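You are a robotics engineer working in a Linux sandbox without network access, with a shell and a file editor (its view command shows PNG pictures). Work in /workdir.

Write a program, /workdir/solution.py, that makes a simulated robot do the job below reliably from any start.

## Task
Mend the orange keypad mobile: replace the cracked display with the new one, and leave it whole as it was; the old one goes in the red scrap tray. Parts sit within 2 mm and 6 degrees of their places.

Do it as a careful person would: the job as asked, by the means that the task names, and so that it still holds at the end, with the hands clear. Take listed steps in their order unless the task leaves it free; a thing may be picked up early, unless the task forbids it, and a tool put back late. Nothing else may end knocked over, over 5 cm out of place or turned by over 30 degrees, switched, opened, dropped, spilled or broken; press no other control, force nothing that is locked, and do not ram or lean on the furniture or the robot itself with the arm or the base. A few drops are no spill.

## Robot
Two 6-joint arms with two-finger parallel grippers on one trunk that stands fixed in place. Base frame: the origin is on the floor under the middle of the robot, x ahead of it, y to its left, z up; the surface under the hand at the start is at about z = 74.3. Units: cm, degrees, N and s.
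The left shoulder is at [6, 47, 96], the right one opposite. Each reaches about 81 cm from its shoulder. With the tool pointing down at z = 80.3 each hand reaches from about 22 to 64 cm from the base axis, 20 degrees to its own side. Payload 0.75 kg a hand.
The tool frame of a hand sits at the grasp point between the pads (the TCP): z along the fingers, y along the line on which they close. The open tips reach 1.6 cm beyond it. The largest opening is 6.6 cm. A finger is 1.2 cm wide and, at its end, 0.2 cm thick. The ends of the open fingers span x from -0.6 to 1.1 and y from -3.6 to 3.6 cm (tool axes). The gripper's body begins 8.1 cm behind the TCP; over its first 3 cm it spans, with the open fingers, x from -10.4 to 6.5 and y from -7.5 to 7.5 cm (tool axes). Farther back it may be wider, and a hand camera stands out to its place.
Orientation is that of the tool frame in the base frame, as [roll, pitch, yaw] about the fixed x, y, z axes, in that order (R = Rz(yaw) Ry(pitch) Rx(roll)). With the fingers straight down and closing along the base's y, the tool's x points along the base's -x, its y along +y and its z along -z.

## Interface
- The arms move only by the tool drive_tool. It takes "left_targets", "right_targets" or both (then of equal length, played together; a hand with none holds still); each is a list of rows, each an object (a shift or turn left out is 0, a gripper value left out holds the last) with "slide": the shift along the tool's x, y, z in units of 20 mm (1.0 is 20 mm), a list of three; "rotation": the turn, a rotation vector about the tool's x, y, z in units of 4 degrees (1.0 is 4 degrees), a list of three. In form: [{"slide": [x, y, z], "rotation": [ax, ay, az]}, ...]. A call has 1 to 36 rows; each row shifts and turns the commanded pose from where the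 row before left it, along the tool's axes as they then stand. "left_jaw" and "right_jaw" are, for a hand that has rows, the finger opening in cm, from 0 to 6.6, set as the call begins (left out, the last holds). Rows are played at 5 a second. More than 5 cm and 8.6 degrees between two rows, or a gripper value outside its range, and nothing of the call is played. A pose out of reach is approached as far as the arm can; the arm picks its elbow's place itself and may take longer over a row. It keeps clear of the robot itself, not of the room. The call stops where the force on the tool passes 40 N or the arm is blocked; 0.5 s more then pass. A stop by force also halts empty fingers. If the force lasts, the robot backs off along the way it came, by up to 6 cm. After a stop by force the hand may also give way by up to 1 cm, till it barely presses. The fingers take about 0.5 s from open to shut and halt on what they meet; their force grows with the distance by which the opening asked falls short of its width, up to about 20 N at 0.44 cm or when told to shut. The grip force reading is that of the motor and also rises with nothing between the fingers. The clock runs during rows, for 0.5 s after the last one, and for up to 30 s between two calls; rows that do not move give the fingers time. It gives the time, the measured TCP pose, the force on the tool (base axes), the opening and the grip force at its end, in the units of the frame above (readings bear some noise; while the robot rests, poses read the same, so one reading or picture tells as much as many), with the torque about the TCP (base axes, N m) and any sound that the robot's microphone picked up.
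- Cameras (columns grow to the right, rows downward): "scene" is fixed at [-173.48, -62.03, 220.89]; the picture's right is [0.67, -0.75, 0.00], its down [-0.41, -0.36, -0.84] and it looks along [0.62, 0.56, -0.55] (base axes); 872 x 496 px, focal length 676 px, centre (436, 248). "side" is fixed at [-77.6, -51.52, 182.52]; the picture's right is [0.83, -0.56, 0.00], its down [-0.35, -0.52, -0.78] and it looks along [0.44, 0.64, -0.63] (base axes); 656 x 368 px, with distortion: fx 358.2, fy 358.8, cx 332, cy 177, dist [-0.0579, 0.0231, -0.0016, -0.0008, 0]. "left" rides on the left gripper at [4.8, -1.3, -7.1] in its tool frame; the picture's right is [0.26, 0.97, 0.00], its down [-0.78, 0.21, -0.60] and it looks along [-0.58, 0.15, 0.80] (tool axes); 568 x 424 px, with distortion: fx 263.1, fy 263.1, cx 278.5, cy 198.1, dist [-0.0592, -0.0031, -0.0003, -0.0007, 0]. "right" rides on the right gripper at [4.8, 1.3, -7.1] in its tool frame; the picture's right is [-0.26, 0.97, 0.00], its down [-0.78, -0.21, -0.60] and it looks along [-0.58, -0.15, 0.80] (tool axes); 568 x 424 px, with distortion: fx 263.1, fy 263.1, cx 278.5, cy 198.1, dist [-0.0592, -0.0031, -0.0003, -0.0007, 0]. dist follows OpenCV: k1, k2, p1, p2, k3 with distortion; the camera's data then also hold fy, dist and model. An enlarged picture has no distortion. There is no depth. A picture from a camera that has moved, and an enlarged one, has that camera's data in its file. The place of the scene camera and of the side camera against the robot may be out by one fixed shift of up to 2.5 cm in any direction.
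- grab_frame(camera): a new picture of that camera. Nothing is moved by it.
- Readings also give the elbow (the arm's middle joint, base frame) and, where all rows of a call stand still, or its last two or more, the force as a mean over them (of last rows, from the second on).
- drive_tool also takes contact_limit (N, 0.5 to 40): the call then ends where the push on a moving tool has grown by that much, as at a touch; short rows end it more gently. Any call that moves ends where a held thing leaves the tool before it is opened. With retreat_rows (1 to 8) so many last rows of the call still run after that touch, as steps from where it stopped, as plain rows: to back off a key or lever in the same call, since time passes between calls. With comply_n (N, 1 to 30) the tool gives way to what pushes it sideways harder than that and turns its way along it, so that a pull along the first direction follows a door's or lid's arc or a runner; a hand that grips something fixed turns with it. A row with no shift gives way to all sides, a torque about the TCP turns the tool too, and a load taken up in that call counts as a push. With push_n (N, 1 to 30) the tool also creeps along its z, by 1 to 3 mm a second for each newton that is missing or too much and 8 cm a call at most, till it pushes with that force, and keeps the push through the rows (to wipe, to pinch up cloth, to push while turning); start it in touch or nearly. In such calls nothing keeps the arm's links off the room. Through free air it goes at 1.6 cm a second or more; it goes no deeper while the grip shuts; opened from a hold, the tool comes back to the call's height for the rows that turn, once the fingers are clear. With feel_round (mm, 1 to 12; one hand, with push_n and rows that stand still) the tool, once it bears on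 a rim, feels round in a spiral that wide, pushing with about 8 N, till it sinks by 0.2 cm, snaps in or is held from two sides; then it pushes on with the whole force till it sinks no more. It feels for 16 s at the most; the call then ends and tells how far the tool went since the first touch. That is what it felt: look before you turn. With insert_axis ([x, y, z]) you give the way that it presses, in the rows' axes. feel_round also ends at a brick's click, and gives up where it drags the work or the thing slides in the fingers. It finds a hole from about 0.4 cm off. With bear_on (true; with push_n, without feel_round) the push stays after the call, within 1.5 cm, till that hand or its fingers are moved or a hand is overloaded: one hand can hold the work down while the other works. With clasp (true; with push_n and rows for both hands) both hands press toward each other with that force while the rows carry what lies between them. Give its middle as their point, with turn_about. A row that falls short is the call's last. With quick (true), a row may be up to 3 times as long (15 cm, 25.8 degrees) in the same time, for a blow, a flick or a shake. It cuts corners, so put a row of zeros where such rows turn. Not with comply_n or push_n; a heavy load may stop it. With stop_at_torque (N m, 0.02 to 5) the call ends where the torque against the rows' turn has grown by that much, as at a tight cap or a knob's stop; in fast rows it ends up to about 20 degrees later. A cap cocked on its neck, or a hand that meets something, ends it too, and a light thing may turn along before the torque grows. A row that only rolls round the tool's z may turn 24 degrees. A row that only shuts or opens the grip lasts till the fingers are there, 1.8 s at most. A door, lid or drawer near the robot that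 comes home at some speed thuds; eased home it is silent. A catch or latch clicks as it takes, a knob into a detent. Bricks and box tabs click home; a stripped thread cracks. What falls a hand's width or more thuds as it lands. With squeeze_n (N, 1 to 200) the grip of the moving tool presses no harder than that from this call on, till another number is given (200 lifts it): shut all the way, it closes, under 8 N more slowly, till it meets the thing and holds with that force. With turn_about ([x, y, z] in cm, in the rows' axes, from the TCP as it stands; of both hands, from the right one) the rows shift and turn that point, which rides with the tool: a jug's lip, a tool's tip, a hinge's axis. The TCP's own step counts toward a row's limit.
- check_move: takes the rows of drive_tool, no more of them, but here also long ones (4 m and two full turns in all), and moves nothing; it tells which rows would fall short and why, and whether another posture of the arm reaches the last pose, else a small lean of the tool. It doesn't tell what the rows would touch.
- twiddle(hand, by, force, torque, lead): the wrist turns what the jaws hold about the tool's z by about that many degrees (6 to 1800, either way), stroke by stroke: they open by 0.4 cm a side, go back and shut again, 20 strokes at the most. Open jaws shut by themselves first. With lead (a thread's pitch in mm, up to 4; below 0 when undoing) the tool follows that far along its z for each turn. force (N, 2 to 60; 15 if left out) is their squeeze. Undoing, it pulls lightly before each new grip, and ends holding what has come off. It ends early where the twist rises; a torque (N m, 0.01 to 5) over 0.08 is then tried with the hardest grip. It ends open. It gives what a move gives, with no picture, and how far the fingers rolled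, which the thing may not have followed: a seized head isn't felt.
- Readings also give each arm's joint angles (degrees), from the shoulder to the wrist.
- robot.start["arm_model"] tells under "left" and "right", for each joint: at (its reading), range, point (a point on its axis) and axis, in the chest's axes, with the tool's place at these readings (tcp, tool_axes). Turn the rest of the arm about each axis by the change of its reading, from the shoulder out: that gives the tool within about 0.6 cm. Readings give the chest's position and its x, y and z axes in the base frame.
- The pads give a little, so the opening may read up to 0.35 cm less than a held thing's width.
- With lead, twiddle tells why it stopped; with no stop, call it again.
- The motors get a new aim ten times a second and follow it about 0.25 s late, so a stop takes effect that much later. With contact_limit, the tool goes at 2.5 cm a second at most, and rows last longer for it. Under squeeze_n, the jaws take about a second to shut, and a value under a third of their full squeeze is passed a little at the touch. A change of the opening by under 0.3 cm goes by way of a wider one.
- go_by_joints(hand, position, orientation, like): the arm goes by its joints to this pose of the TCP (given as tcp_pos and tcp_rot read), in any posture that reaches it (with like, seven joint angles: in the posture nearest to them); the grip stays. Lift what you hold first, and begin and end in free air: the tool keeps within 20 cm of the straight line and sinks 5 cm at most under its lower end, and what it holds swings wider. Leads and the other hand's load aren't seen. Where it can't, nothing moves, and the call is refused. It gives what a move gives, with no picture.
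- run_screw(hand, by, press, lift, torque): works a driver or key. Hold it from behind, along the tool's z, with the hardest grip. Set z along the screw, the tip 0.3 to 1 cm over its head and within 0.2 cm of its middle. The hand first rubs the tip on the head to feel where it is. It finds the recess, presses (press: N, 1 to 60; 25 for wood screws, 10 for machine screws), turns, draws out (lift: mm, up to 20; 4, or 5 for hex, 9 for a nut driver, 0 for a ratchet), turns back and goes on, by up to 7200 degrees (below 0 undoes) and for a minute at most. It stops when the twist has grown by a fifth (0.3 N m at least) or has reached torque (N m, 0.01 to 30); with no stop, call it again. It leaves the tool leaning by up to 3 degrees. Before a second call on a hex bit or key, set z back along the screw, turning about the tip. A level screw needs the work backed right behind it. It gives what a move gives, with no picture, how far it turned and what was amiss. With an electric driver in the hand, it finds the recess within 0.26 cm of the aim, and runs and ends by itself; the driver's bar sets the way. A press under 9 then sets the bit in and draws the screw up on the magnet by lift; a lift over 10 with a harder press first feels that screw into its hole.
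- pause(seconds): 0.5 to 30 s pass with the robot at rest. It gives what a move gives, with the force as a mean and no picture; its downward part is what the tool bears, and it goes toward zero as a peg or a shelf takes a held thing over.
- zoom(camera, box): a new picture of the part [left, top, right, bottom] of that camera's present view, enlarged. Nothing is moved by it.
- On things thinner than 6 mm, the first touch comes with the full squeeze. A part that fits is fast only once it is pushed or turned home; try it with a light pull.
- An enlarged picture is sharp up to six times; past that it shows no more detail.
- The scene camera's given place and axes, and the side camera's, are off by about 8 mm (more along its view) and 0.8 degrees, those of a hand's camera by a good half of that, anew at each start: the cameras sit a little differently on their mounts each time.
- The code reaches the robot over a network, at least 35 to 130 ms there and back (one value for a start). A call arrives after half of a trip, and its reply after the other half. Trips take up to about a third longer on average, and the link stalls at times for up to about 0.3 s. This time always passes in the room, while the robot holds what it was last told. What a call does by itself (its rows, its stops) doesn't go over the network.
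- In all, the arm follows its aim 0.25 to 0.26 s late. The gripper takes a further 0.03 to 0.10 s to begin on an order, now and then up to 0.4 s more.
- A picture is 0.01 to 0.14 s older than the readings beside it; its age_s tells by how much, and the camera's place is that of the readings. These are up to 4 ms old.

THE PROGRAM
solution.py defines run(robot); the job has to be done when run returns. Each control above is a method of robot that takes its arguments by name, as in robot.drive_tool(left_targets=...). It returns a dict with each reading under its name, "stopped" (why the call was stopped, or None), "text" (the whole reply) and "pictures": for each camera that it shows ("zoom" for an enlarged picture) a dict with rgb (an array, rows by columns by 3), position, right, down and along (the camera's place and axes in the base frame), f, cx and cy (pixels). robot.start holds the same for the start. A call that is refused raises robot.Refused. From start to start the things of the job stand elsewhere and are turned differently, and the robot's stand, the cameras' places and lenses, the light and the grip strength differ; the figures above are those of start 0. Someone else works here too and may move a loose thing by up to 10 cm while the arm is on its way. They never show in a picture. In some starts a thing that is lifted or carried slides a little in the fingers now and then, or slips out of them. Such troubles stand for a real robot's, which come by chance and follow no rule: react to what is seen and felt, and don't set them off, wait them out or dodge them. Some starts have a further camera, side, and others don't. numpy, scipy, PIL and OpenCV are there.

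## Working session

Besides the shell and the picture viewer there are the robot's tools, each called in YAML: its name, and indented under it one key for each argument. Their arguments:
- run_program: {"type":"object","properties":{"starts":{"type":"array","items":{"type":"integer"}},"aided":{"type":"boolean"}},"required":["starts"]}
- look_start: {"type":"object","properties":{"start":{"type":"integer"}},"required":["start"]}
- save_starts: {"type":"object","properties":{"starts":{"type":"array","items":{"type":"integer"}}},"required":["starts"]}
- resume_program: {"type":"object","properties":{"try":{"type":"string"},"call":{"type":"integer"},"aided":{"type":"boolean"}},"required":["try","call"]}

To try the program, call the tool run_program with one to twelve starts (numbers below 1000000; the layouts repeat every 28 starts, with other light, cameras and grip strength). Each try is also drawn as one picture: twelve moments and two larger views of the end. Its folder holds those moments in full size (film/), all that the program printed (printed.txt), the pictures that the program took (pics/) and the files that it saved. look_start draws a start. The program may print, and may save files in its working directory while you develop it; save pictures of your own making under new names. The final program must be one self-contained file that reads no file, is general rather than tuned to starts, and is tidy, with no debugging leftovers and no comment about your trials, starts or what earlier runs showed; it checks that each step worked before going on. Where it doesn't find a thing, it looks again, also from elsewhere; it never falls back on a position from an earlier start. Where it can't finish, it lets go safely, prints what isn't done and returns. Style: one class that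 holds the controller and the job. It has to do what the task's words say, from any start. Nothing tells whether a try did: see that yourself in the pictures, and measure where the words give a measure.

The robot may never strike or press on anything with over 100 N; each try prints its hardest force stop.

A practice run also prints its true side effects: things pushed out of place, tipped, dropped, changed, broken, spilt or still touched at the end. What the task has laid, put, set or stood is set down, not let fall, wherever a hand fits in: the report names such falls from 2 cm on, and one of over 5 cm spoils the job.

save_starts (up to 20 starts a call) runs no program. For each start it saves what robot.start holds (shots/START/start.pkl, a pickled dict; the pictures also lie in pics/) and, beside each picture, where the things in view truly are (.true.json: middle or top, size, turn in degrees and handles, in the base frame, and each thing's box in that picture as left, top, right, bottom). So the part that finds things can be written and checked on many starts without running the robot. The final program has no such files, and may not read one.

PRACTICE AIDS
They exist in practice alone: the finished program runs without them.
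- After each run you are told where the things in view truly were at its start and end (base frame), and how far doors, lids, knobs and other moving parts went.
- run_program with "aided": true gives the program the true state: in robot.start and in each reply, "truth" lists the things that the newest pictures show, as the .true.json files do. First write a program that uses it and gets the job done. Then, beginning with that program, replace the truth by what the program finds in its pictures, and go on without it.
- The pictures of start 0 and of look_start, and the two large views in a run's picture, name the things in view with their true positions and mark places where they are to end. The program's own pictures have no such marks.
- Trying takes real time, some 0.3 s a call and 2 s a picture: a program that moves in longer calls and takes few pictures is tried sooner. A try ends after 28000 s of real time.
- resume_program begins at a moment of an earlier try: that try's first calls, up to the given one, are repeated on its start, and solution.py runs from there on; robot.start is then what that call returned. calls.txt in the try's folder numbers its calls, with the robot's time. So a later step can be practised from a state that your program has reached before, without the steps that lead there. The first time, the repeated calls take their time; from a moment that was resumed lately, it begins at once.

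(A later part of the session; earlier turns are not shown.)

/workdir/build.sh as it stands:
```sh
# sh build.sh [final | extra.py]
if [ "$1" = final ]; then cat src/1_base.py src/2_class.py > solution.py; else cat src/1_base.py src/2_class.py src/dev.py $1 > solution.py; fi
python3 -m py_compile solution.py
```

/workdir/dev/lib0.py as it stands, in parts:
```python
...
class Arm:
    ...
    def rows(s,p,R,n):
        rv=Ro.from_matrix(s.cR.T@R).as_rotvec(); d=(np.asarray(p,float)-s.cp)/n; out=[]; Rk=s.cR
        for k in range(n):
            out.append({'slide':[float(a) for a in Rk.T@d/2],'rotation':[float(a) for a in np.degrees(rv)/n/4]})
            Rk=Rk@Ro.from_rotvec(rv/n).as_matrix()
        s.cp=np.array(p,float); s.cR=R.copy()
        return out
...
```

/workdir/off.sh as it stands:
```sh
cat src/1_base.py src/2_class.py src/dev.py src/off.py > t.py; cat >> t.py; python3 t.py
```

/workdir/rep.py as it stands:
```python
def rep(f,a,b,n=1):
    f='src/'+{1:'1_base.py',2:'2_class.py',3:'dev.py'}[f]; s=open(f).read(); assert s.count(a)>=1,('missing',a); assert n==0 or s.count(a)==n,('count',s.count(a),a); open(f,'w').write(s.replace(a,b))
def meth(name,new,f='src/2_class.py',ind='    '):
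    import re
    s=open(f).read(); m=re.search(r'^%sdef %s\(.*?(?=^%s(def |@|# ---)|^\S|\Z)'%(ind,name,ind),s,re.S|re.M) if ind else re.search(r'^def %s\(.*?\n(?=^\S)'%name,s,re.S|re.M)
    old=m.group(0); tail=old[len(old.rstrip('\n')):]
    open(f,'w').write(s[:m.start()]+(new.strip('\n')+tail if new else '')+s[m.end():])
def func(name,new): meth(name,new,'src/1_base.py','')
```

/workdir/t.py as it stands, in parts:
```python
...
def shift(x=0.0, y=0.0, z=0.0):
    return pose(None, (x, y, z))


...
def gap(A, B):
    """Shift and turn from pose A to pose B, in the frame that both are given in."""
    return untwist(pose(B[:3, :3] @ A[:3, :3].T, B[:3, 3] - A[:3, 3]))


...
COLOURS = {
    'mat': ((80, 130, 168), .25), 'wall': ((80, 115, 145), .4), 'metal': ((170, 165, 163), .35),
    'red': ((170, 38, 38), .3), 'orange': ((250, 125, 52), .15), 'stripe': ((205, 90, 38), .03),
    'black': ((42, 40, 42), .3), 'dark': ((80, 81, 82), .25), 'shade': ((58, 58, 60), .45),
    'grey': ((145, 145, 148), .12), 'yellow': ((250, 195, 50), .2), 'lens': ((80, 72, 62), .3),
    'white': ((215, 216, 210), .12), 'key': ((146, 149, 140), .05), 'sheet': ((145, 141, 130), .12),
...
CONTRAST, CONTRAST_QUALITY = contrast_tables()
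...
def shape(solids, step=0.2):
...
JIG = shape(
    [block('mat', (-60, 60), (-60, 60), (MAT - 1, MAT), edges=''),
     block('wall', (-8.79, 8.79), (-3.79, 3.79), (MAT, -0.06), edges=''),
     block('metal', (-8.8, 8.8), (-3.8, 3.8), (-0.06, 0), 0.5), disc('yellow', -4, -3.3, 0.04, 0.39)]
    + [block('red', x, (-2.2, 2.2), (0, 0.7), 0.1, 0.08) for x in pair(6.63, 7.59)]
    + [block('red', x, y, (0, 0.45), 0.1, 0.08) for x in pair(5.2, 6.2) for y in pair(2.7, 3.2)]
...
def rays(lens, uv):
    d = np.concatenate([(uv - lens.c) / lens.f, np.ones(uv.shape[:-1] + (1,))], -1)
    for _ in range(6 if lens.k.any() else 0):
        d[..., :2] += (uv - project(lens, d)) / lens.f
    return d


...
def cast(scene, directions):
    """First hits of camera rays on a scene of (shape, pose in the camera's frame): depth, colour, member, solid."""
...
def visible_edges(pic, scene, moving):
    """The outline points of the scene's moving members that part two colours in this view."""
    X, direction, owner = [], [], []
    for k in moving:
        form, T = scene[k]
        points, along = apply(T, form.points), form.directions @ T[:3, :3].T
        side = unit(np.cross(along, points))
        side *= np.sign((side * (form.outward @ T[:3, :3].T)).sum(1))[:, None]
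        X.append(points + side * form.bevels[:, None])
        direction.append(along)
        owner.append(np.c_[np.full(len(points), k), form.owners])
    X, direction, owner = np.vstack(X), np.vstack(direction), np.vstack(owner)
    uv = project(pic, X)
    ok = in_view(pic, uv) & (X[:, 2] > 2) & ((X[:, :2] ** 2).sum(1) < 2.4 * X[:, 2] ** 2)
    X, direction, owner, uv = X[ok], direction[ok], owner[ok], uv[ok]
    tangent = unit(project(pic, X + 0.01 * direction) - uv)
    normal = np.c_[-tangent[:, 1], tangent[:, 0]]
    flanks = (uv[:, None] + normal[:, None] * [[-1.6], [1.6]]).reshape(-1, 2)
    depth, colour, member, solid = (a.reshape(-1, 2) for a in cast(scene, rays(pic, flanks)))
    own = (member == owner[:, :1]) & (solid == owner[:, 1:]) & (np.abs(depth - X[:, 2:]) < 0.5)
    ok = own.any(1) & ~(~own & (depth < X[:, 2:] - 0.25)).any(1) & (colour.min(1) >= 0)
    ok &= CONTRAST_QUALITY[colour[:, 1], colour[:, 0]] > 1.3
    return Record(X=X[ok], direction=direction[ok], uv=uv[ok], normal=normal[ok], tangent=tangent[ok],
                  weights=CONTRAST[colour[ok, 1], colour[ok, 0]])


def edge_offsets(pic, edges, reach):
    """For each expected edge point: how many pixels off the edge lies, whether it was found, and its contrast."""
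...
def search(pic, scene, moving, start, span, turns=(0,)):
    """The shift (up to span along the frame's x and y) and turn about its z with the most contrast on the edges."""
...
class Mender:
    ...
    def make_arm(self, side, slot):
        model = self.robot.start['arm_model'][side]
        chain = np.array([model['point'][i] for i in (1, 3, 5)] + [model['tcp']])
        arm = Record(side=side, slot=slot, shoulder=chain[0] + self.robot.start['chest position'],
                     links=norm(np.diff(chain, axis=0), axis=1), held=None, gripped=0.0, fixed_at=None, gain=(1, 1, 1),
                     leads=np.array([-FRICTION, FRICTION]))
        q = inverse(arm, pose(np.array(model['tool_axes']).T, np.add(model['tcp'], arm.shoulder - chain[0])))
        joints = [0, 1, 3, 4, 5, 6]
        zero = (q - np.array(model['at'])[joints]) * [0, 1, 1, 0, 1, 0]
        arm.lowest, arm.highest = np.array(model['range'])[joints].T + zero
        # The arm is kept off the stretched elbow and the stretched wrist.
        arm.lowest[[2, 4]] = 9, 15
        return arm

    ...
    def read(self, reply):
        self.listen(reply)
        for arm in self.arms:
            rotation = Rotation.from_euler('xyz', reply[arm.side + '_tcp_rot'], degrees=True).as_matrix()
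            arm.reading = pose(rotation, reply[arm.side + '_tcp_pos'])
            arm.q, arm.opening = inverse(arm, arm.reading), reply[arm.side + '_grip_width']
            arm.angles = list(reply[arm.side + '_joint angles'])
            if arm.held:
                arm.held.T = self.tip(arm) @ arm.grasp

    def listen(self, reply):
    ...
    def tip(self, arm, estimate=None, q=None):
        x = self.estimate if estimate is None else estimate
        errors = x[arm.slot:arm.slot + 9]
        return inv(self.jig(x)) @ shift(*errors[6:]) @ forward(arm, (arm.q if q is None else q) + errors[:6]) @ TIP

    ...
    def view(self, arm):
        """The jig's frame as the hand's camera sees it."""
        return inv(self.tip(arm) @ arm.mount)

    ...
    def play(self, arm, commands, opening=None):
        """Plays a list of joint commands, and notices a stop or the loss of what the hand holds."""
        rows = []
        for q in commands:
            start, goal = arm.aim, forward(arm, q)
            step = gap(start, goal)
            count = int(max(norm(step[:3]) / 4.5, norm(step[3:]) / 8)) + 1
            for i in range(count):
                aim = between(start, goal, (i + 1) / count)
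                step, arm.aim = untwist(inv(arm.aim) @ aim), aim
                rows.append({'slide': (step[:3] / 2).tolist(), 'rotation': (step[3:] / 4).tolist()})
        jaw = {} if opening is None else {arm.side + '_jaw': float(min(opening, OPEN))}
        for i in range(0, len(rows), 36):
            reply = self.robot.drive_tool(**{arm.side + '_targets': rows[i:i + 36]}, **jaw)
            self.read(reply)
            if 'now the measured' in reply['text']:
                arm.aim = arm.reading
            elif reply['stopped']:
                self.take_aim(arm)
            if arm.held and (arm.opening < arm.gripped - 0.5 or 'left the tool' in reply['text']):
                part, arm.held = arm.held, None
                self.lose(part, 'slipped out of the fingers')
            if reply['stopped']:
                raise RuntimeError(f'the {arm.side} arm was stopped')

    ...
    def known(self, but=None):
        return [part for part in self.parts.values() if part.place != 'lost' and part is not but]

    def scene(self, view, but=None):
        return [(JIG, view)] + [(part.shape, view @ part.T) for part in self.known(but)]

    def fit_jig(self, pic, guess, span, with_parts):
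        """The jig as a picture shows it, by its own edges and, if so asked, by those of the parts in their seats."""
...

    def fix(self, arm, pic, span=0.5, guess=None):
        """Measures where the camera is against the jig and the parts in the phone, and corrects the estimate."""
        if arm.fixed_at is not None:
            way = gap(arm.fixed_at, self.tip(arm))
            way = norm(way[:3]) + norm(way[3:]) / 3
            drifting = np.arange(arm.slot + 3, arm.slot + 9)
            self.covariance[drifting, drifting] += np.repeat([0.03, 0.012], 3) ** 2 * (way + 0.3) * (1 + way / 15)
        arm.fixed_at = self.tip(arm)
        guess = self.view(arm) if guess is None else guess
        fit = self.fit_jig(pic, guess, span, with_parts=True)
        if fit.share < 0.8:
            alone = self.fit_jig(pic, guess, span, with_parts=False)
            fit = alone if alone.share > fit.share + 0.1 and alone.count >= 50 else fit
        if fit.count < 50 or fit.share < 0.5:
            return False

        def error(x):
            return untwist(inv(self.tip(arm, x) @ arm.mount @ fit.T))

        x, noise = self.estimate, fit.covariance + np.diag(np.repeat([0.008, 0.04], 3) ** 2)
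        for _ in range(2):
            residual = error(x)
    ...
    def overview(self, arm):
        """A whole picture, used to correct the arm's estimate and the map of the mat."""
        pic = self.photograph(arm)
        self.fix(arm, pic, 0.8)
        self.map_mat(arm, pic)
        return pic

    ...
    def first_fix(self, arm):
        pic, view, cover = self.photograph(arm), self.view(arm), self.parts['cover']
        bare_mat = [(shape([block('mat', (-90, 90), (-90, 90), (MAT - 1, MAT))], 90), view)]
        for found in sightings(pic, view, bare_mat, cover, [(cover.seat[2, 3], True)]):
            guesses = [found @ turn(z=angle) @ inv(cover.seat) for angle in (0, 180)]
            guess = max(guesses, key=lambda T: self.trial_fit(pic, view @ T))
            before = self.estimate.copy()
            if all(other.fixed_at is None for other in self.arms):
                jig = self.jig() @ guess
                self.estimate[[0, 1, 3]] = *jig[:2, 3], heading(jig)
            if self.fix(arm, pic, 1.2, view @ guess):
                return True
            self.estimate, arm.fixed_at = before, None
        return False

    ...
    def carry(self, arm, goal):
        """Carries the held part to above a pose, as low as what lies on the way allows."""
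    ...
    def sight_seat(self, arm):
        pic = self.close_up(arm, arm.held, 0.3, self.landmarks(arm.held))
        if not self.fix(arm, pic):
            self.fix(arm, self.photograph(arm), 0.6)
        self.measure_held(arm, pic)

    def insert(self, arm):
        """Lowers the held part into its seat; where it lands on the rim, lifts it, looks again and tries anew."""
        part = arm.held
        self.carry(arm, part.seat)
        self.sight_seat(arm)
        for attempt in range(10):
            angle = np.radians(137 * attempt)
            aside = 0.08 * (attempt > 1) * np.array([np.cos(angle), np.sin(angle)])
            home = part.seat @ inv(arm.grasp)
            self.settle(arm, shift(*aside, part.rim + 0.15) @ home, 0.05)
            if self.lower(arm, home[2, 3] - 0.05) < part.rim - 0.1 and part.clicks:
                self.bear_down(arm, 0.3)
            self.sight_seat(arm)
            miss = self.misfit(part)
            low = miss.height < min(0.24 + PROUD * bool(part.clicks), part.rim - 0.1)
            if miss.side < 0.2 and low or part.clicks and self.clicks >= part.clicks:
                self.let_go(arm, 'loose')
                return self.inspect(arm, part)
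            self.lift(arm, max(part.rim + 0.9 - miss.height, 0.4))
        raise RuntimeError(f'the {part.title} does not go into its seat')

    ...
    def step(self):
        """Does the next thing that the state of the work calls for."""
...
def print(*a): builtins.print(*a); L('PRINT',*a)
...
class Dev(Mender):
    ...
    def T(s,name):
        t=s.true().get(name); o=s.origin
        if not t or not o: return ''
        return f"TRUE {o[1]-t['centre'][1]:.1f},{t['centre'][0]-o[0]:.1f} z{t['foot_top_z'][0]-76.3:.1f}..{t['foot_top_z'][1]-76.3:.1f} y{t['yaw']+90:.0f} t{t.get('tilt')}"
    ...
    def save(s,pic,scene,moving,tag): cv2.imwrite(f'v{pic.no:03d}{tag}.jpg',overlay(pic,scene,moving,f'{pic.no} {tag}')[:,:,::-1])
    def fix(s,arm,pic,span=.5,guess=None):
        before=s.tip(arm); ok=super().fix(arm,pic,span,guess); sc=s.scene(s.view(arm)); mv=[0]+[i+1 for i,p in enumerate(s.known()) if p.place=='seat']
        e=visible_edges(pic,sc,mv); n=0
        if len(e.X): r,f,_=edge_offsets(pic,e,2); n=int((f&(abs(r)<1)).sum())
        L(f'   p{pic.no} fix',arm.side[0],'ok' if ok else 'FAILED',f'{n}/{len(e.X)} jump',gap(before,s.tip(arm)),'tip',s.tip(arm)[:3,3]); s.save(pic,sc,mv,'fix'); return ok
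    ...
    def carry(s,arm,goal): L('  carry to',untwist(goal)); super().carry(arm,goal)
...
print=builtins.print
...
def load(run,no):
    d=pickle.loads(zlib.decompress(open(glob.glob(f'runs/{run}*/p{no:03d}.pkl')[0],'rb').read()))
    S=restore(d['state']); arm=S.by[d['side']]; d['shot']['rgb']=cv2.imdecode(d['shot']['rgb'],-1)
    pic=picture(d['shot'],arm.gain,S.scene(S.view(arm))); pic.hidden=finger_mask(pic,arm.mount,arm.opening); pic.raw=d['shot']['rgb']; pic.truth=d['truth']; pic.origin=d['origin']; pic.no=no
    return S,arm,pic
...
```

View /workdir/m.png

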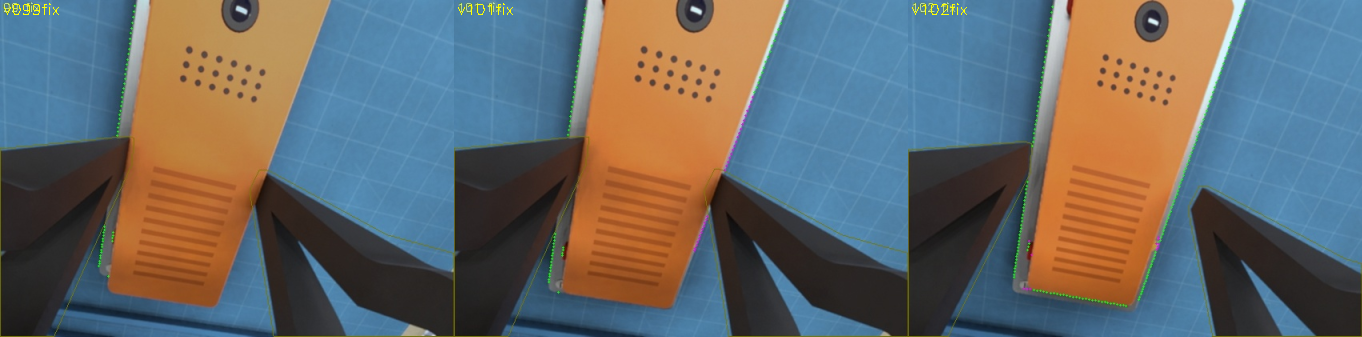

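```bash
cd /workdir && sh off.sh <<'E'
import collections
names=list(COLOURS); stats=collections.defaultdict(list)
for n in list(range(16,103,2)):
    S,arm,pic=load('030',n)
    if not S.fix(arm,pic): continue
    sc=S.scene(S.view(arm)); mv=[0]+[i+1 for i,p in enumerate(S.known()) if p.place in('seat','mat')]
    e=visible_edges(pic,sc,mv); r,f,b=edge_offsets(pic,e,2)
    for w,ok,s in zip(e.weights,f&(abs(r)<1),b):
        if ok:
            i,j=np.unravel_index(norm(CONTRAST-w,axis=2).argmin(),CONTRAST.shape[:2]); stats[tuple(sorted((names[i],names[j])))+((n==102),)].append(s)
for k,v in sorted(stats.items(),key=lambda kv:-len(kv[1])):
    if len(v)>25 or k[2]: print(k,len(v),np.percentile(v,[5,50,90,99]))
E
```

```text
('orange', 'stripe', False) 2458 [0.58 0.94 1.37 1.56]
('mat', 'metal', False) 1641 [0.3  0.47 0.72 0.8 ]
('metal', 'red', False) 470 [0.31 0.93 1.22 1.44]
('dark', 'white', False) 426 [0.59 1.13 1.63 2.  ]
('grey', 'shade', False) 380 [0.56 1.13 1.46 1.79]
('grey', 'mat', False) 371 [0.59 0.78 1.06 1.15]
('mat', 'orange', False) 354 [0.2  0.43 0.51 0.55]
('metal', 'wall', False) 288 [0.37 0.58 0.77 0.84]
('key', 'white', False) 276 [0.94 1.06 1.14 1.22]
('dark', 'red', False) 228 [0.4  0.7  0.84 0.9 ]
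('dark', 'metal', False) 213 [0.28 0.74 1.64 2.25]
('grey', 'navy', False) 203 [0.36 0.76 1.14 1.28]
('cell', 'mat', False) 170 [0.38 0.61 0.76 0.81]
('mat', 'metal', True) 164 [0.26 0.39 0.77 0.8 ]
('metal', 'orange', False) 146 [0.36 0.42 0.55 0.59]
('grey', 'red', False) 135 [0.41 0.58 0.9  1.06]
('cell', 'white', False) 117 [0.66 0.78 0.87 0.91]
('metal', 'navy', False) 107 [0.19 0.27 0.73 0.81]
('metal', 'yellow', False) 102 [0.29 0.76 0.9  0.95]
('lens', 'orange', False) 94 [0.32 0.38 0.52 0.63]
('dark', 'grey', False) 82 [0.34 0.58 0.86 1.42]
('gold', 'shade', False) 80 [0.27 0.68 0.81 0.89]
('dark', 'mat', False) 58 [0.23 0.29 0.38 0.47]
('navy', 'pad', False) 44 [0.38 0.54 0.7  0.77]
('cell', 'grey', False) 39 [0.24 0.47 0.56 0.65]
('sheet', 'white', False) 38 [0.51 1.55 1.78 2.29]
('gold', 'mat', False) 38 [0.18 0.28 0.34 0.39]
('glass', 'shade', False) 34 [0.45 0.77 0.94 0.99]
('dark', 'orange', False) 33 [0.44 0.49 0.54 0.56]
('metal', 'red', True) 3 [0.3  0.37 0.39 0.39]
('metal', 'yellow', True) 1 [0.21 0.21 0.21 0.21]
```

```bash
cd /workdir && python3 - <<'E'
from rep import *
rep(1,"""    ok &= CONTRAST_QUALITY[colour[:, 1], colour[:, 0]] > 1.3
""","""    ok &= CONTRAST_QUALITY[colour[:, 1], colour[:, 0]] > 1.3
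    # The outline of a thing in front must not be taken for an edge that runs close beside it.
    others = [member for k, member in enumerate(scene) if k not in moving and member[0] is not JIG]
    beside = (uv[:, None] + normal[:, None] * [[-7], [7]]).reshape(-1, 2)
    ok &= cast(others, rays(pic, beside))[0].reshape(-1, 2).min(1) > X[:, 2] - 0.8
""")
rep(2,"gripped=0.0, fixed_at=None, gain","gripped=0.0, way=0.0, gain")
rep(2,"""                rows.append({'slide'""","""                arm.way += norm(step[:3]) + norm(step[3:]) / 3
                rows.append({'slide'""")
rep(2,"""        if arm.fixed_at is not None:
            way = gap(arm.fixed_at, self.tip(arm))
            way = norm(way[:3]) + norm(way[3:]) / 3
            drifting = np.arange(arm.slot + 3, arm.slot + 9)
            self.covariance[drifting, drifting] += np.repeat([0.03, 0.012], 3) ** 2 * (way + 0.3) * (1 + way / 15)
        arm.fixed_at = self.tip(arm)
""","""        way, arm.way, drifting = min(arm.way, 40), 0.0, np.arange(arm.slot + 3, arm.slot + 9)
        self.covariance[drifting, drifting] += np.repeat([0.03, 0.012], 3) ** 2 * (way + 0.3) * (1 + way / 15)
        span = span or 0.25 + way / 80
""")
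rep(2,"def fix(self, arm, pic, span=0.5, guess=None)","def fix(self, arm, pic, span=None, guess=None)")
rep(3,"def fix(s,arm,pic,span=.5,guess=None)","def fix(s,arm,pic,span=None,guess=None)")
rep(2,"""        arm.fixed_at = self.tip(arm)
        if arm.held:
            arm.held.T = arm.fixed_at @ arm.grasp
""","""        if arm.held:
            arm.held.T = self.tip(arm) @ arm.grasp
""")
rep(2,"""            if all(other.fixed_at is None for other in self.arms):
""","""            if arm is self.arms[0]:
""")
rep(2,"self.estimate, arm.fixed_at = before, None","self.estimate = before")
rep(2,"if fit.count < 50 or fit.share < 0.5:","if fit.count < 35 or fit.share < 0.5 + 8 / fit.count:")
rep(2,"""        self.carry(arm, part.seat)
        self.sight_seat(arm)
""","""        if part.shape.high[0] > 6:
            # A long part hides the jig, so the last look at that is taken from beside it.
            self.carry(arm, shift(y=np.copysign(4.5, part.T[1, 3])) @ part.seat)
            self.overview(arm)
        self.carry(arm, part.seat)
        self.sight_seat(arm)
""")
E
sh build.sh; sh off.sh <<'E'
for n in (99,101,102,76,54,57,82):
    S,arm,pic=load('030',n); arm.way=3; b=S.tip(arm); ok=S.fix(arm,pic); f=S.fit_jig(pic,S.view(arm),.3,True); print(n,ok,f.count,f.share,gap(b,S.tip(arm)))
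E
```

```text
99 True 44 1.0 [ 0.    0.01  0.    0.01 -0.01  0.03]
101 True 43 1.0 [-0.01  0.    0.01 -0.    0.01  0.02]
102 True 93 1.0 [-0.01  0.01 -0.01  0.02  0.02  0.02]
76 True 144 0.9863013698630136 [-0.   -0.02  0.   -0.12  0.1   0.  ]
54 True 191 0.9095238095238095 [-0.01  0.03  0.05  0.04 -0.02 -0.02]
57 True 216 0.8537549407114624 [ 0.01 -0.01 -0.01 -0.05 -0.01  0.01]
82 True 135 0.7142857142857143 [ 0.01  0.   -0.01  0.01 -0.   -0.  ]
```

run_program:
  starts: [3,11,16,5]
  aided: true

```text
start 3: the program ran to its end; ended at 540 s after 451 calls; force stops 0; side effects: none; picture: runs/031_start3/film.png
truly, at the start (base frame, cm): new display middle [36.9, 5.0, 74.6], turned -78.0 degrees; front shell middle [45.0, 14.0, 76.9], turned -90.0 degrees; grey middle frame middle [45.0, 14.0, 77.3], turned -90.0 degrees; orange back cover middle [45.0, 14.0, 78.2], turned -90.0 degrees; red scrap tray top [32.0, -6.0, 74.7], turned -93.0 degrees; red scrap tray middle [32.0, -6.0, 75.5], turned -93.0 degrees; white spray pump middle [28.5, -24.3, 78.7], turned -90.0 degrees; yellow cloth middle [46.0, -27.5, 75.5]; phone repair leaflet middle [74.0, 7.4, 87.3], turned -87.0 degrees
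truly, at the end (base frame, cm): new display middle [45.0, 10.8, 76.9], turned -90.0 degrees; blue main board middle [45.0, 14.0, 77.4], turned -90.0 degrees; green phone battery middle [45.0, 16.9, 77.8], turned -90.0 degrees; black speaker box middle [45.0, 10.6, 77.8], turned -90.0 degrees; camera module middle [45.0, 8.8, 77.8], turned -90.0 degrees; front shell middle [45.0, 14.0, 76.9], turned -90.0 degrees; grey middle frame middle [45.0, 14.0, 77.3], turned -90.0 degrees; orange back cover middle [45.0, 14.0, 78.2], turned -90.0 degrees; cracked display middle [31.8, -5.9, 75.0], turned -93.0 degrees; red scrap tray top [31.8, -6.0, 74.7], turned -93.0 degrees; white spray pump middle [28.5, -24.3, 78.7], turned -90.0 degrees; yellow cloth middle [46.0, -27.5, 75.5]; red scrap tray middle [31.8, -6.0, 75.5], turned -93.0 degrees; white tray middle [67.8, -38.0, 75.5], turned -90.0 degrees
The new display is in, the phone is closed and the cracked display lies in the tray.

start 11: the program ran to its end; ended at 885 s after 418 calls; force stops 0; side effects: none; picture: runs/031_start11/film.png
truly, at the start (base frame, cm): new display middle [41.4, -22.7, 74.6], turned -97.0 degrees; front shell middle [45.0, -1.0, 76.9], turned -90.0 degrees; grey middle frame middle [45.0, -1.0, 77.3], turned -90.0 degrees; orange back cover middle [45.0, -1.0, 78.2], turned -90.0 degrees; red scrap tray top [32.0, -21.0, 74.7], turned -93.0 degrees; red scrap tray middle [32.0, -21.0, 75.5], turned -93.0 degrees; white spray pump middle [28.5, -39.3, 78.7], turned -90.0 degrees; yellow cloth middle [46.0, -42.5, 75.5]; phone repair leaflet middle [71.3, -6.9, 87.3], turned -87.0 degrees
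truly, at the end (base frame, cm): new display middle [41.4, -22.7, 74.6], turned -97.0 degrees; blue main board middle [29.6, -1.1, 74.5], turned -89.0 degrees; green phone battery middle [52.8, 8.0, 74.8], turned -90.0 degrees; black speaker box middle [37.6, -8.6, 74.8], turned -90.0 degrees; camera module middle [44.4, -12.2, 74.8], turned -90.0 degrees; front shell middle [45.0, -1.0, 76.9], turned -90.0 degrees; grey middle frame middle [53.5, -8.6, 75.0], turned -90.0 degrees; orange back cover middle [36.2, 0.6, 74.7], turned -90.0 degrees; cracked display middle [45.0, -4.2, 76.9], turned -90.0 degrees; red scrap tray top [32.0, -21.0, 74.7], turned -93.0 degrees; white spray pump middle [28.5, -39.3, 78.7], turned -90.0 degrees; red scrap tray middle [32.0, -21.0, 75.5], turned -93.0 degrees; yellow cloth middle [46.0, -42.5, 75.5]
Trying again: the main board slipped out of the fingers.
Trying again: the main board does not lie where it was set down.
Trying again: the main board is nowhere to be seen.
Trying again: the main board is nowhere to be seen.
Trying again: the main board is nowhere to be seen.
Trying again: the main board is nowhere to be seen.
Trying again: the main board is nowhere to be seen.
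Trying again: the main board is nowhere to be seen.
Trying again: the main board is nowhere to be seen.
Not finished: the main board is nowhere to be seen. Not in place: cracked display, new display, main board, middle frame, camera module, speaker, battery, back cover.

start 16: the program ran to its end; ended at 569 s after 485 calls; force stops 0; side effects: none; picture: runs/031_start16/film.png
truly, at the start (base frame, cm): new display middle [55.8, -19.8, 74.6], turned -91.0 degrees; front shell middle [50.0, -6.0, 76.9], turned -90.0 degrees; grey middle frame middle [50.0, -6.0, 77.3], turned -90.0 degrees; orange back cover middle [50.0, -6.0, 78.2], turned -90.0 degrees; red scrap tray top [44.1, -25.9, 74.7], turned -90.0 degrees; white spray pump middle [33.5, -44.3, 78.7], turned -90.0 degrees; red scrap tray middle [44.1, -25.9, 75.5], turned -90.0 degrees; yellow cloth middle [51.0, -47.5, 75.5]
truly, at the end (base frame, cm): new display middle [50.0, -9.3, 76.9], turned -90.0 degrees; front shell middle [50.0, -6.0, 76.9], turned -90.0 degrees; grey middle frame middle [50.0, -6.0, 77.3], turned -90.0 degrees; orange back cover middle [50.0, -6.0, 78.2], turned -90.0 degrees; cracked display middle [43.9, -26.2, 75.0], turned 0.0 degrees; red scrap tray top [44.1, -26.2, 74.7], turned -90.0 degrees; white spray pump middle [33.5, -44.3, 78.7], turned -90.0 degrees; red scrap tray middle [44.1, -26.2, 75.5], turned -90.0 degrees; yellow cloth middle [51.0, -47.5, 75.5]
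The new display is in, the phone is closed and the cracked display lies in the tray.

start 5: the program ran to its end; ended at 635 s after 549 calls; force stops 0; side effects: none; picture: runs/031_start5/film.png
truly, at the start (base frame, cm): new display middle [50.1, -10.1, 75.4], turned -88.0 degrees; front shell middle [50.0, 9.0, 76.9], turned -90.0 degrees; grey middle frame middle [50.0, 9.0, 77.3], turned -90.0 degrees; orange back cover middle [50.0, 9.0, 78.2], turned -90.0 degrees; red scrap tray top [37.0, -11.0, 74.7], turned -93.0 degrees; red scrap tray middle [37.0, -11.0, 75.5], turned -93.0 degrees; white spray pump middle [33.5, -29.3, 78.7], turned -90.0 degrees; yellow cloth middle [51.0, -32.5, 75.5]
truly, at the end (base frame, cm): blue main board middle [50.0, 9.0, 77.4], turned -90.0 degrees; green phone battery middle [50.0, 11.9, 77.8], turned -90.0 degrees; black speaker box middle [50.0, 5.6, 77.8], turned -90.0 degrees; camera module middle [50.0, 3.8, 77.8], turned -90.0 degrees; grey middle frame middle [50.0, 9.0, 77.3], turned -90.0 degrees; orange back cover middle [50.0, 9.0, 78.2], turned -90.0 degrees; cracked display middle [37.0, -11.0, 75.0], turned -93.0 degrees; red scrap tray top [37.0, -11.0, 74.7], turned -93.0 degrees; white spray pump middle [33.5, -29.3, 78.7], turned -90.0 degrees; yellow cloth middle [51.0, -32.5, 75.5]; red scrap tray middle [37.0, -11.0, 75.5], turned -93.0 degrees
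The new display is in, the phone is closed and the cracked display lies in the tray.
```

```bash
cd /workdir && cat > sm.py <<'E'
import sys,glob,re
for d in sorted(glob.glob(f'runs/{sys.argv[1]}*'),key=lambda d:d):
    out=[];cur=None
    for l in open(d+'/log.txt'):
        if l.startswith('== pick'):
            w=l.split(); m=re.search(r'(left|right).*dir (\S+) lean (\S+) cost (\S+)',l)
            cur=[f'{w[2][:4]}<{w[4][0]} {m[1][0]}{m[3]}'+(f' c{m[4]}' if float(m[4])>3 else ''),0,0,False,'']; out.append(cur)
        elif cur is None:
            if 'PRINT' in l or 'False' in l: out.append([l.strip()[:60],0,0,False,''])
        elif l.startswith('  insert'): cur[3]=True
        elif 'settle' in l: cur[2 if cur[3] else 1]+=1
        elif 'PRINT Try' in l or 'PRINT Back' in l or 'PRINT Not' in l: cur[4]+=' !'+l.split(': ',1)[1].strip()[:45]
        elif 'heard' in l: cur[4]+=' '+re.search(r"heard: ([^']*)",l)[1]
        elif l.startswith('END'): out.append([' '.join(l.split()[:9]),0,0,False,''])
    print(d[5:],' | '.join(c[0]+(f' s{c[1]}' if c[1]>2 else '')+(f' in{c[2]}' if c[3] else '')+c[4] for c in out))
E
python3 sm.py 031; sed -n '/== pick board/,$p' runs/031_start11/log.txt | sed 's/  */ /g' | cut -c1-170 | head -70
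```

```text
031_start11 cove<s l15 pop | batt<s l15 | spea<s r15 | came<s r15 | fram<s r15 pop | boar<s r15 !the main board slipped out of the fingers. | boar<l r10 | boar<l r15 !the main board does not lie where it was set  !the main board is nowhere to be seen. !the main board is nowhere to be seen. !the main board is nowhere to be seen. !the main board is nowhere to be seen. !the main board is nowhere to be seen. !the main board is nowhere to be seen. !the main board is nowhere to be seen. !the main board is nowhere to be seen. Not in  | END t 884.8 calls 418 pics 136 cpu 288
031_start16 cove<s r15 pop | batt<s r15 | spea<s r15 | came<s r15 | fram<s r15 pop | boar<s r15 | old<s r15 | new<l r15 in2 | boar<m r15 in2 | fram<m r15 in1 snap | came<m r15 in1 | spea<m r15 in1 | batt<m r15 in5 | cove<m r15 in1 snap | END t 568.9 calls 485 pics 101 cpu 76
031_start3 cove<s l15 pop | batt<s l15 s3 pop snap | spea<s l15 | came<s l15 pop | fram<s l15 snap pop | boar<s l15 | old<s l15 | new<l l15 in1 | boar<m l15 | boar<m l15 in1 | fram<m l15 in1 snap | came<m l20 in1 | spea<m l15 in2 | batt<m l15 in1 | cove<m l15 in1 snap | END t 540.3 calls 451 pics 98 cpu 84
031_start5 cove<s l15 pop | batt<s l15 | spea<s l15 | came<s l20 | fram<s l15 pop | boar<s l20 | old<s l25 | new<l r15 | new<l r15 | new<m l15 in3 | boar<m l20 in1 | fram<m l15 in2 snap | came<m l20 in1 | spea<m l15 in2 | batt<m l15 in1 | cove<m l15 in2 snap | END t 635.3 calls 549 pics 107 cpu 92
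== pick board from seat t=188.3 call 136 cpu 39 right at [1.2 0. 0.28] dir 180 lean 15 cost 0.0
 p41 fix r ok 359/435 jump [-0.04 0. 0.02 0.17 -0.12 0. ] tip [ 1.13 -0.5 2.89]
 p41 see board ok sh0.86 n139 col0.44 [-0.01 0.01 0.98 -0.04 0.07 0.12] d [-0.01 0.01 0.08 -0.04 0.07 0.12] TRUE 0.0,0.0 z0.9..1.3 y0 t0
 settle 4 [ 0.03 0.06 0.09 0.49 0.22 -0.32]
 shut w 3.01 tip [1.16 0.05 1.3 ]
 p42 see board ok sh0.85 n101 col0.51 [-0.14 0.16 1.77 0.17 0.4 -0.34] d [-0.06 0.05 0.15 -0.33 0.22 -0.3 ] TRUE -0.1,0.2 z1.6..2.1 y0 t1
 held w 3.01 grasp off [-0.02 -0.01 0.02 -0.92 -0.09 0.04] clicks 0
 carry to [ 3.75 -16.25 -2. 0. 0. 0. ]
 ! 206.1 stopped in row 12 (right hand): the held thing left the tool; the commanded pose is now the measured one ['stopped in row 12 (right hand): the held thing left th
PRINT Trying again: the main board slipped out of the fingers.
 p43 fix r ok 706/829 jump [-0.03 0. -0.09 -0.06 -0.13 -0.37] tip [-1.25 -5.21 9.37]
 p44 see board BAD sh0.38 n64 col0.41 [ 0.88 -4.6 0.38 0.02 0.05 -0.96] d [-0.87 0.65 2.38 0.02 0.05 -0.96] TRUE 1.2,-5.1 z-1.1..1.0 y-1 t20
 p44 see board ok sh0.47 n61 col0.47 [ 1.03 -4.65 0.06 -11.79 3.71 -1.23] d [ -0.72 0.6 2.06 -11.79 3.71 -1.23] TRUE 1.2,-5.1 z-1.1..1.0 y-1 t20
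 p44 see board BAD sh0.38 n86 col0.19 [ 0.82 -4.44 0.95 0.27 0.11 179.66] d [ -0.93 0.81 2.95 0.27 0.11 179.66] TRUE 1.2,-5.1 z-1.1..1.0 y-1 t20
 p44 see board ok sh0.47 n69 col0.27 [ 1.04 -4.65 0.02 14.11 -14.05 -178.84] d [ -0.71 0.6 2.02 14.11 -14.05 -178.84] TRUE 1.2,-5.1 z-1.1..1.0 y-1 t20
== pick board from loose t=210.9 call 156 cpu 46 right at [1.22 0. 0.24] dir 90 lean 10 cost 2.4
 p45 fix r ok 730/804 jump [ 0.44 0.28 -0.04 0.04 -0.31 0.21] tip [ 2.28 -3.76 4.75]
 p46 see board BAD sh0.28 n38 col-0.02 [ 1.34 -4.47 0.77 -0.01 -0.04 -0.21] d [ 0.26 0.04 0.75 11.78 -3.72 1.02] TRUE 1.2,-5.1 z-1.1..1.0 y-1 t20
 p46 see board ok sh0.79 n93 col0.18 [ 1.22 -4.98 -0.16 18.66 -0.64 -0.35] d [ 0.22 -0.28 -0.27 30.46 -4.1 1.42] TRUE 1.2,-5.1 z-1.1..1.0 y-1 t20
== pick board from loose t=226.7 call 160 cpu 49 right at [1.2 0. 0.28] dir 0 lean 15 cost 0.0
 p47 fix r ok 707/777 jump [ 0.37 -0.43 -0.06 -0.83 -0.25 -0.22] tip [ 2.3 -5.02 4.59]
 p48 see board BAD sh0.42 n71 col0.28 [ 1.26 -5.22 0.48 0.21 0.17 0.43] d [ 0.04 -0.02 0.68 -18.45 0.88 0.74] TRUE 1.2,-5.1 z-1.1..1.0 y-1 t20
 p48 see board ok sh0.57 n100 col0.31 [ 1.2 -5.1 -0.17 19.75 -0.47 -0.13] d [-0.02 -0.11 0.03 1.09 0.2 0.19] TRUE 1.2,-5.1 z-1.1..1.0 y-1 t20
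 settle 14 [ 0.04 0.06 -0.01 -1.48 -1.16 0.02]
 shut w 2.99 tip [ 2.45 -5.12 0.15]
 p49 see board ok sh0.82 n127 col0.14 [ 0.41 -4.68 1.48 20.32 0.17 0.27] d [-0.02 0.08 -0. -0.26 -0.59 0.58] TRUE 0.4,-4.7 z0.7..2.7 y0 t20
 held w 2.99 grasp off [-0.07 0.01 0.01 1.12 0.5 0.13] clicks 0
 carry to [ 0.75 -16.25 -2. 0. 0. 0. ]
 p50 fix r ok 38/48 jump [ 0.46 0.04 0.05 0.18 -0.44 -0.5 ] tip [ 1.85 -15.62 1.02]
 p51 see board BAD sh0.48 n74 col0.01 [ 0.58 -15.57 0.78 0.37 0.75 -0.27] d [ 0.01 0.03 0.01 -0.69 -0.23 0.14] TRUE 0.1,-15.6 z0.5..1.2 y0 t1
 p51 see board BAD sh0.50 n81 col-0.04 [ 0.65 -14.96 0.95 1.12 -0.32 -0.36] d [ 0.07 0.64 0.18 0.06 -1.3 0.06] TRUE 0.1,-15.6 z0.5..1.2 y0 t1
 settle 14 [-0.16 0.66 0.24 -0.17 -0.18 0. ]
 let go [ 0.59 -15.59 -1.81 -0.17 -0.18 0. ] F [-1.2, -3.3, 2.7]
 p52 see board BAD sh0.89 n164 col0.10 [ 0.65 -15.42 -1.85 0.03 -0.17 0.66] d [ 0.07 0.17 -0.03 0.2 -0. 0.66] TRUE 0.1,-15.4 z-2.0..-1.6 y1 t0
PRINT Trying again: the main board does not lie where it was set down.
 p53 fix r ok 382/481 jump [-0.43 0.06 -0.04 -0.41 0.5 0.79] tip [ 2.12 -17.17 9.18]
 p54 fix r ok 274/374 jump [-0.05 0.02 -0.03 0.03 0.03 -0.09] tip [ 4.46 -18.82 16.73]
 p55 fix r ok 454/501 jump [ 0. -0. -0.03 -0.02 -0.04 0.02] tip [ 7.63 -15.58 14.95]
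 p56 fix l ok 603/642 jump [-0.04 -0. -0.21 -0.03 -0.04 0.07] tip [ -8.94 -11.8 14.39]
 p57 fix r ok 157/161 jump [-0.49 0.22 0.1 0.2 0.6 -0.08] tip [13.28 -7.28 15.09]
 p58 fix l ok 815/919 jump [-0.1 -0.16 0.03 0.01 -0.36 0.16] tip [-8.68 7.13 14.66]
 p59 fix r ok 254/308 jump [ 0. -0.11 -0.14 -0.01 -0.21 -0.3 ] tip [14.05 7.44 15.28]
 p60 fix r ok 510/556 jump [-0.04 -0.02 0.09 0.58 0.14 0.11] tip [ 0.82 -10.7 9.63]
 p61 fix r ok 130/144 jump [ 0.03 0.05 0.02 0.05 -0.14 -0.03] tip [-10.94 -10.46 10.37]
 p62 fix r FAILED 0/4 jump [0. 0. 0. 0. 0. 0.] tip [15.11 -8.39 9.07]
 p63 fix l ok 695/778 jump [ 0.02 -0.01 0.01 0.03 0.1 0. ] tip [-8.29 7.12 9.03]
 p64 fix r ok 149/176 jump [-0.07 -0.07 0.11 -0.1 0.16 -0.03] tip [15. 6.31 9.92]
PRINT Trying again: the main board is nowhere to be seen.
 p65 fix r ok 582/621 jump [-0.02 0.06 -0.18 0.34 -0.04 -0.01] tip [ -2.27 -13.2 9.79]
 p66 fix r ok 582/586 jump [ 0. -0.01 -0.05 0. 0. 0.03] tip [ -3.86 -11.66 16.92]
 p67 fix r ok 719/751 jump [-0.03 -0.03 0.03 -0.01 0.08 0.03] tip [-0.13 -9.14 15.38]
 p68 fix r ok 237/259 jump [ 0.05 0.01 0.02 0.03 -0.09 0.02] tip [-7.84 -9.54 16.21]
 p69 fix r ok 123/128 jump [-0.13 0. 0.04 -0.04 0.16 -0.06] tip [13.76 -7.25 15.12]
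 p70 fix l ok 814/916 jump [-0.07 -0.02 -0.02 0.18 -0.2 0.05] tip [-8.87 7.13 14.85]
 p71 fix r ok 271/320 jump [ 0.01 -0.03 0.05 -0.22 -0.06 -0.08] tip [13.93 7.52 15.53]
 p72 fix r ok 509/550 jump [ 0.04 0.03 -0.07 0.2 0.05 0.01] tip [ 0.95 -10.37 9.47]
 p73 fix r ok 136/146 jump [ 0.08 0.05 0. 0.02 -0.15 0.11] tip [-10.94 -10.42 10.28]
 p74 fix r FAILED 1/14 jump [0. 0. 0. 0. 0. 0.] tip [14.82 -8.18 9.2 ]
 p75 fix l ok 685/769 jump [ 0.06 0.02 0.06 -0.09 0.12 -0.06] tip [-8.48 7.15 8.88]
 p76 fix r ok 153/181 jump [-0.12 -0.01 0.17 -0.1 0.26 -0.09] tip [14.98 6.49 10.04]
PRINT Trying again: the main board is nowhere to be seen.
 p77 fix r ok 589/627 jump [ 0.02 0.05 -0.17 0.28 -0.08 0.03] tip [ -2.29 -13.07 9.42]
 p78 fix r ok 581/583 jump [ 0.01 -0.04 -0.07 -0.04 0.01 0.04] tip [ -4.01 -11.45 16.93]
 p79 fix r ok 722/751 jump [-0.01 -0. 0.03 0.05 0.08 0.04] tip [-0.22 -9.31 15.26]
 p80 fix r ok 231/250 jump [ 0.02 0.01 0.04 0.02 -0.07 -0.01] tip [-7.85 -9.57 15.97]
 p81 fix r ok 99/112 jump [-0.12 -0.02 0.03 -0.05 0.14 -0.03] tip [13.85 -7.47 15.08]
 p82 fix l ok 813/917 jump [-0.06 -0.05 -0.04 0.15 -0.14 0.01] tip [-8.61 7.26 14.61]
 p83 fix r ok 291/350 jump [-0.02 -0.03 0.07 -0.21 0.01 -0.09] tip [13.73 7.63 15.91]
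 p84 fix r ok 486/528 jump [ 0.08 0.06 -0.09 0.23 0.01 0.06] tip [ 1.23 -10.59 9.33]
 p85 fix r ok 134/148 jump [ 0.08 0.03 -0. -0.03 -0.17 0.12] tip [-10.96 -10.52 10.57]
```

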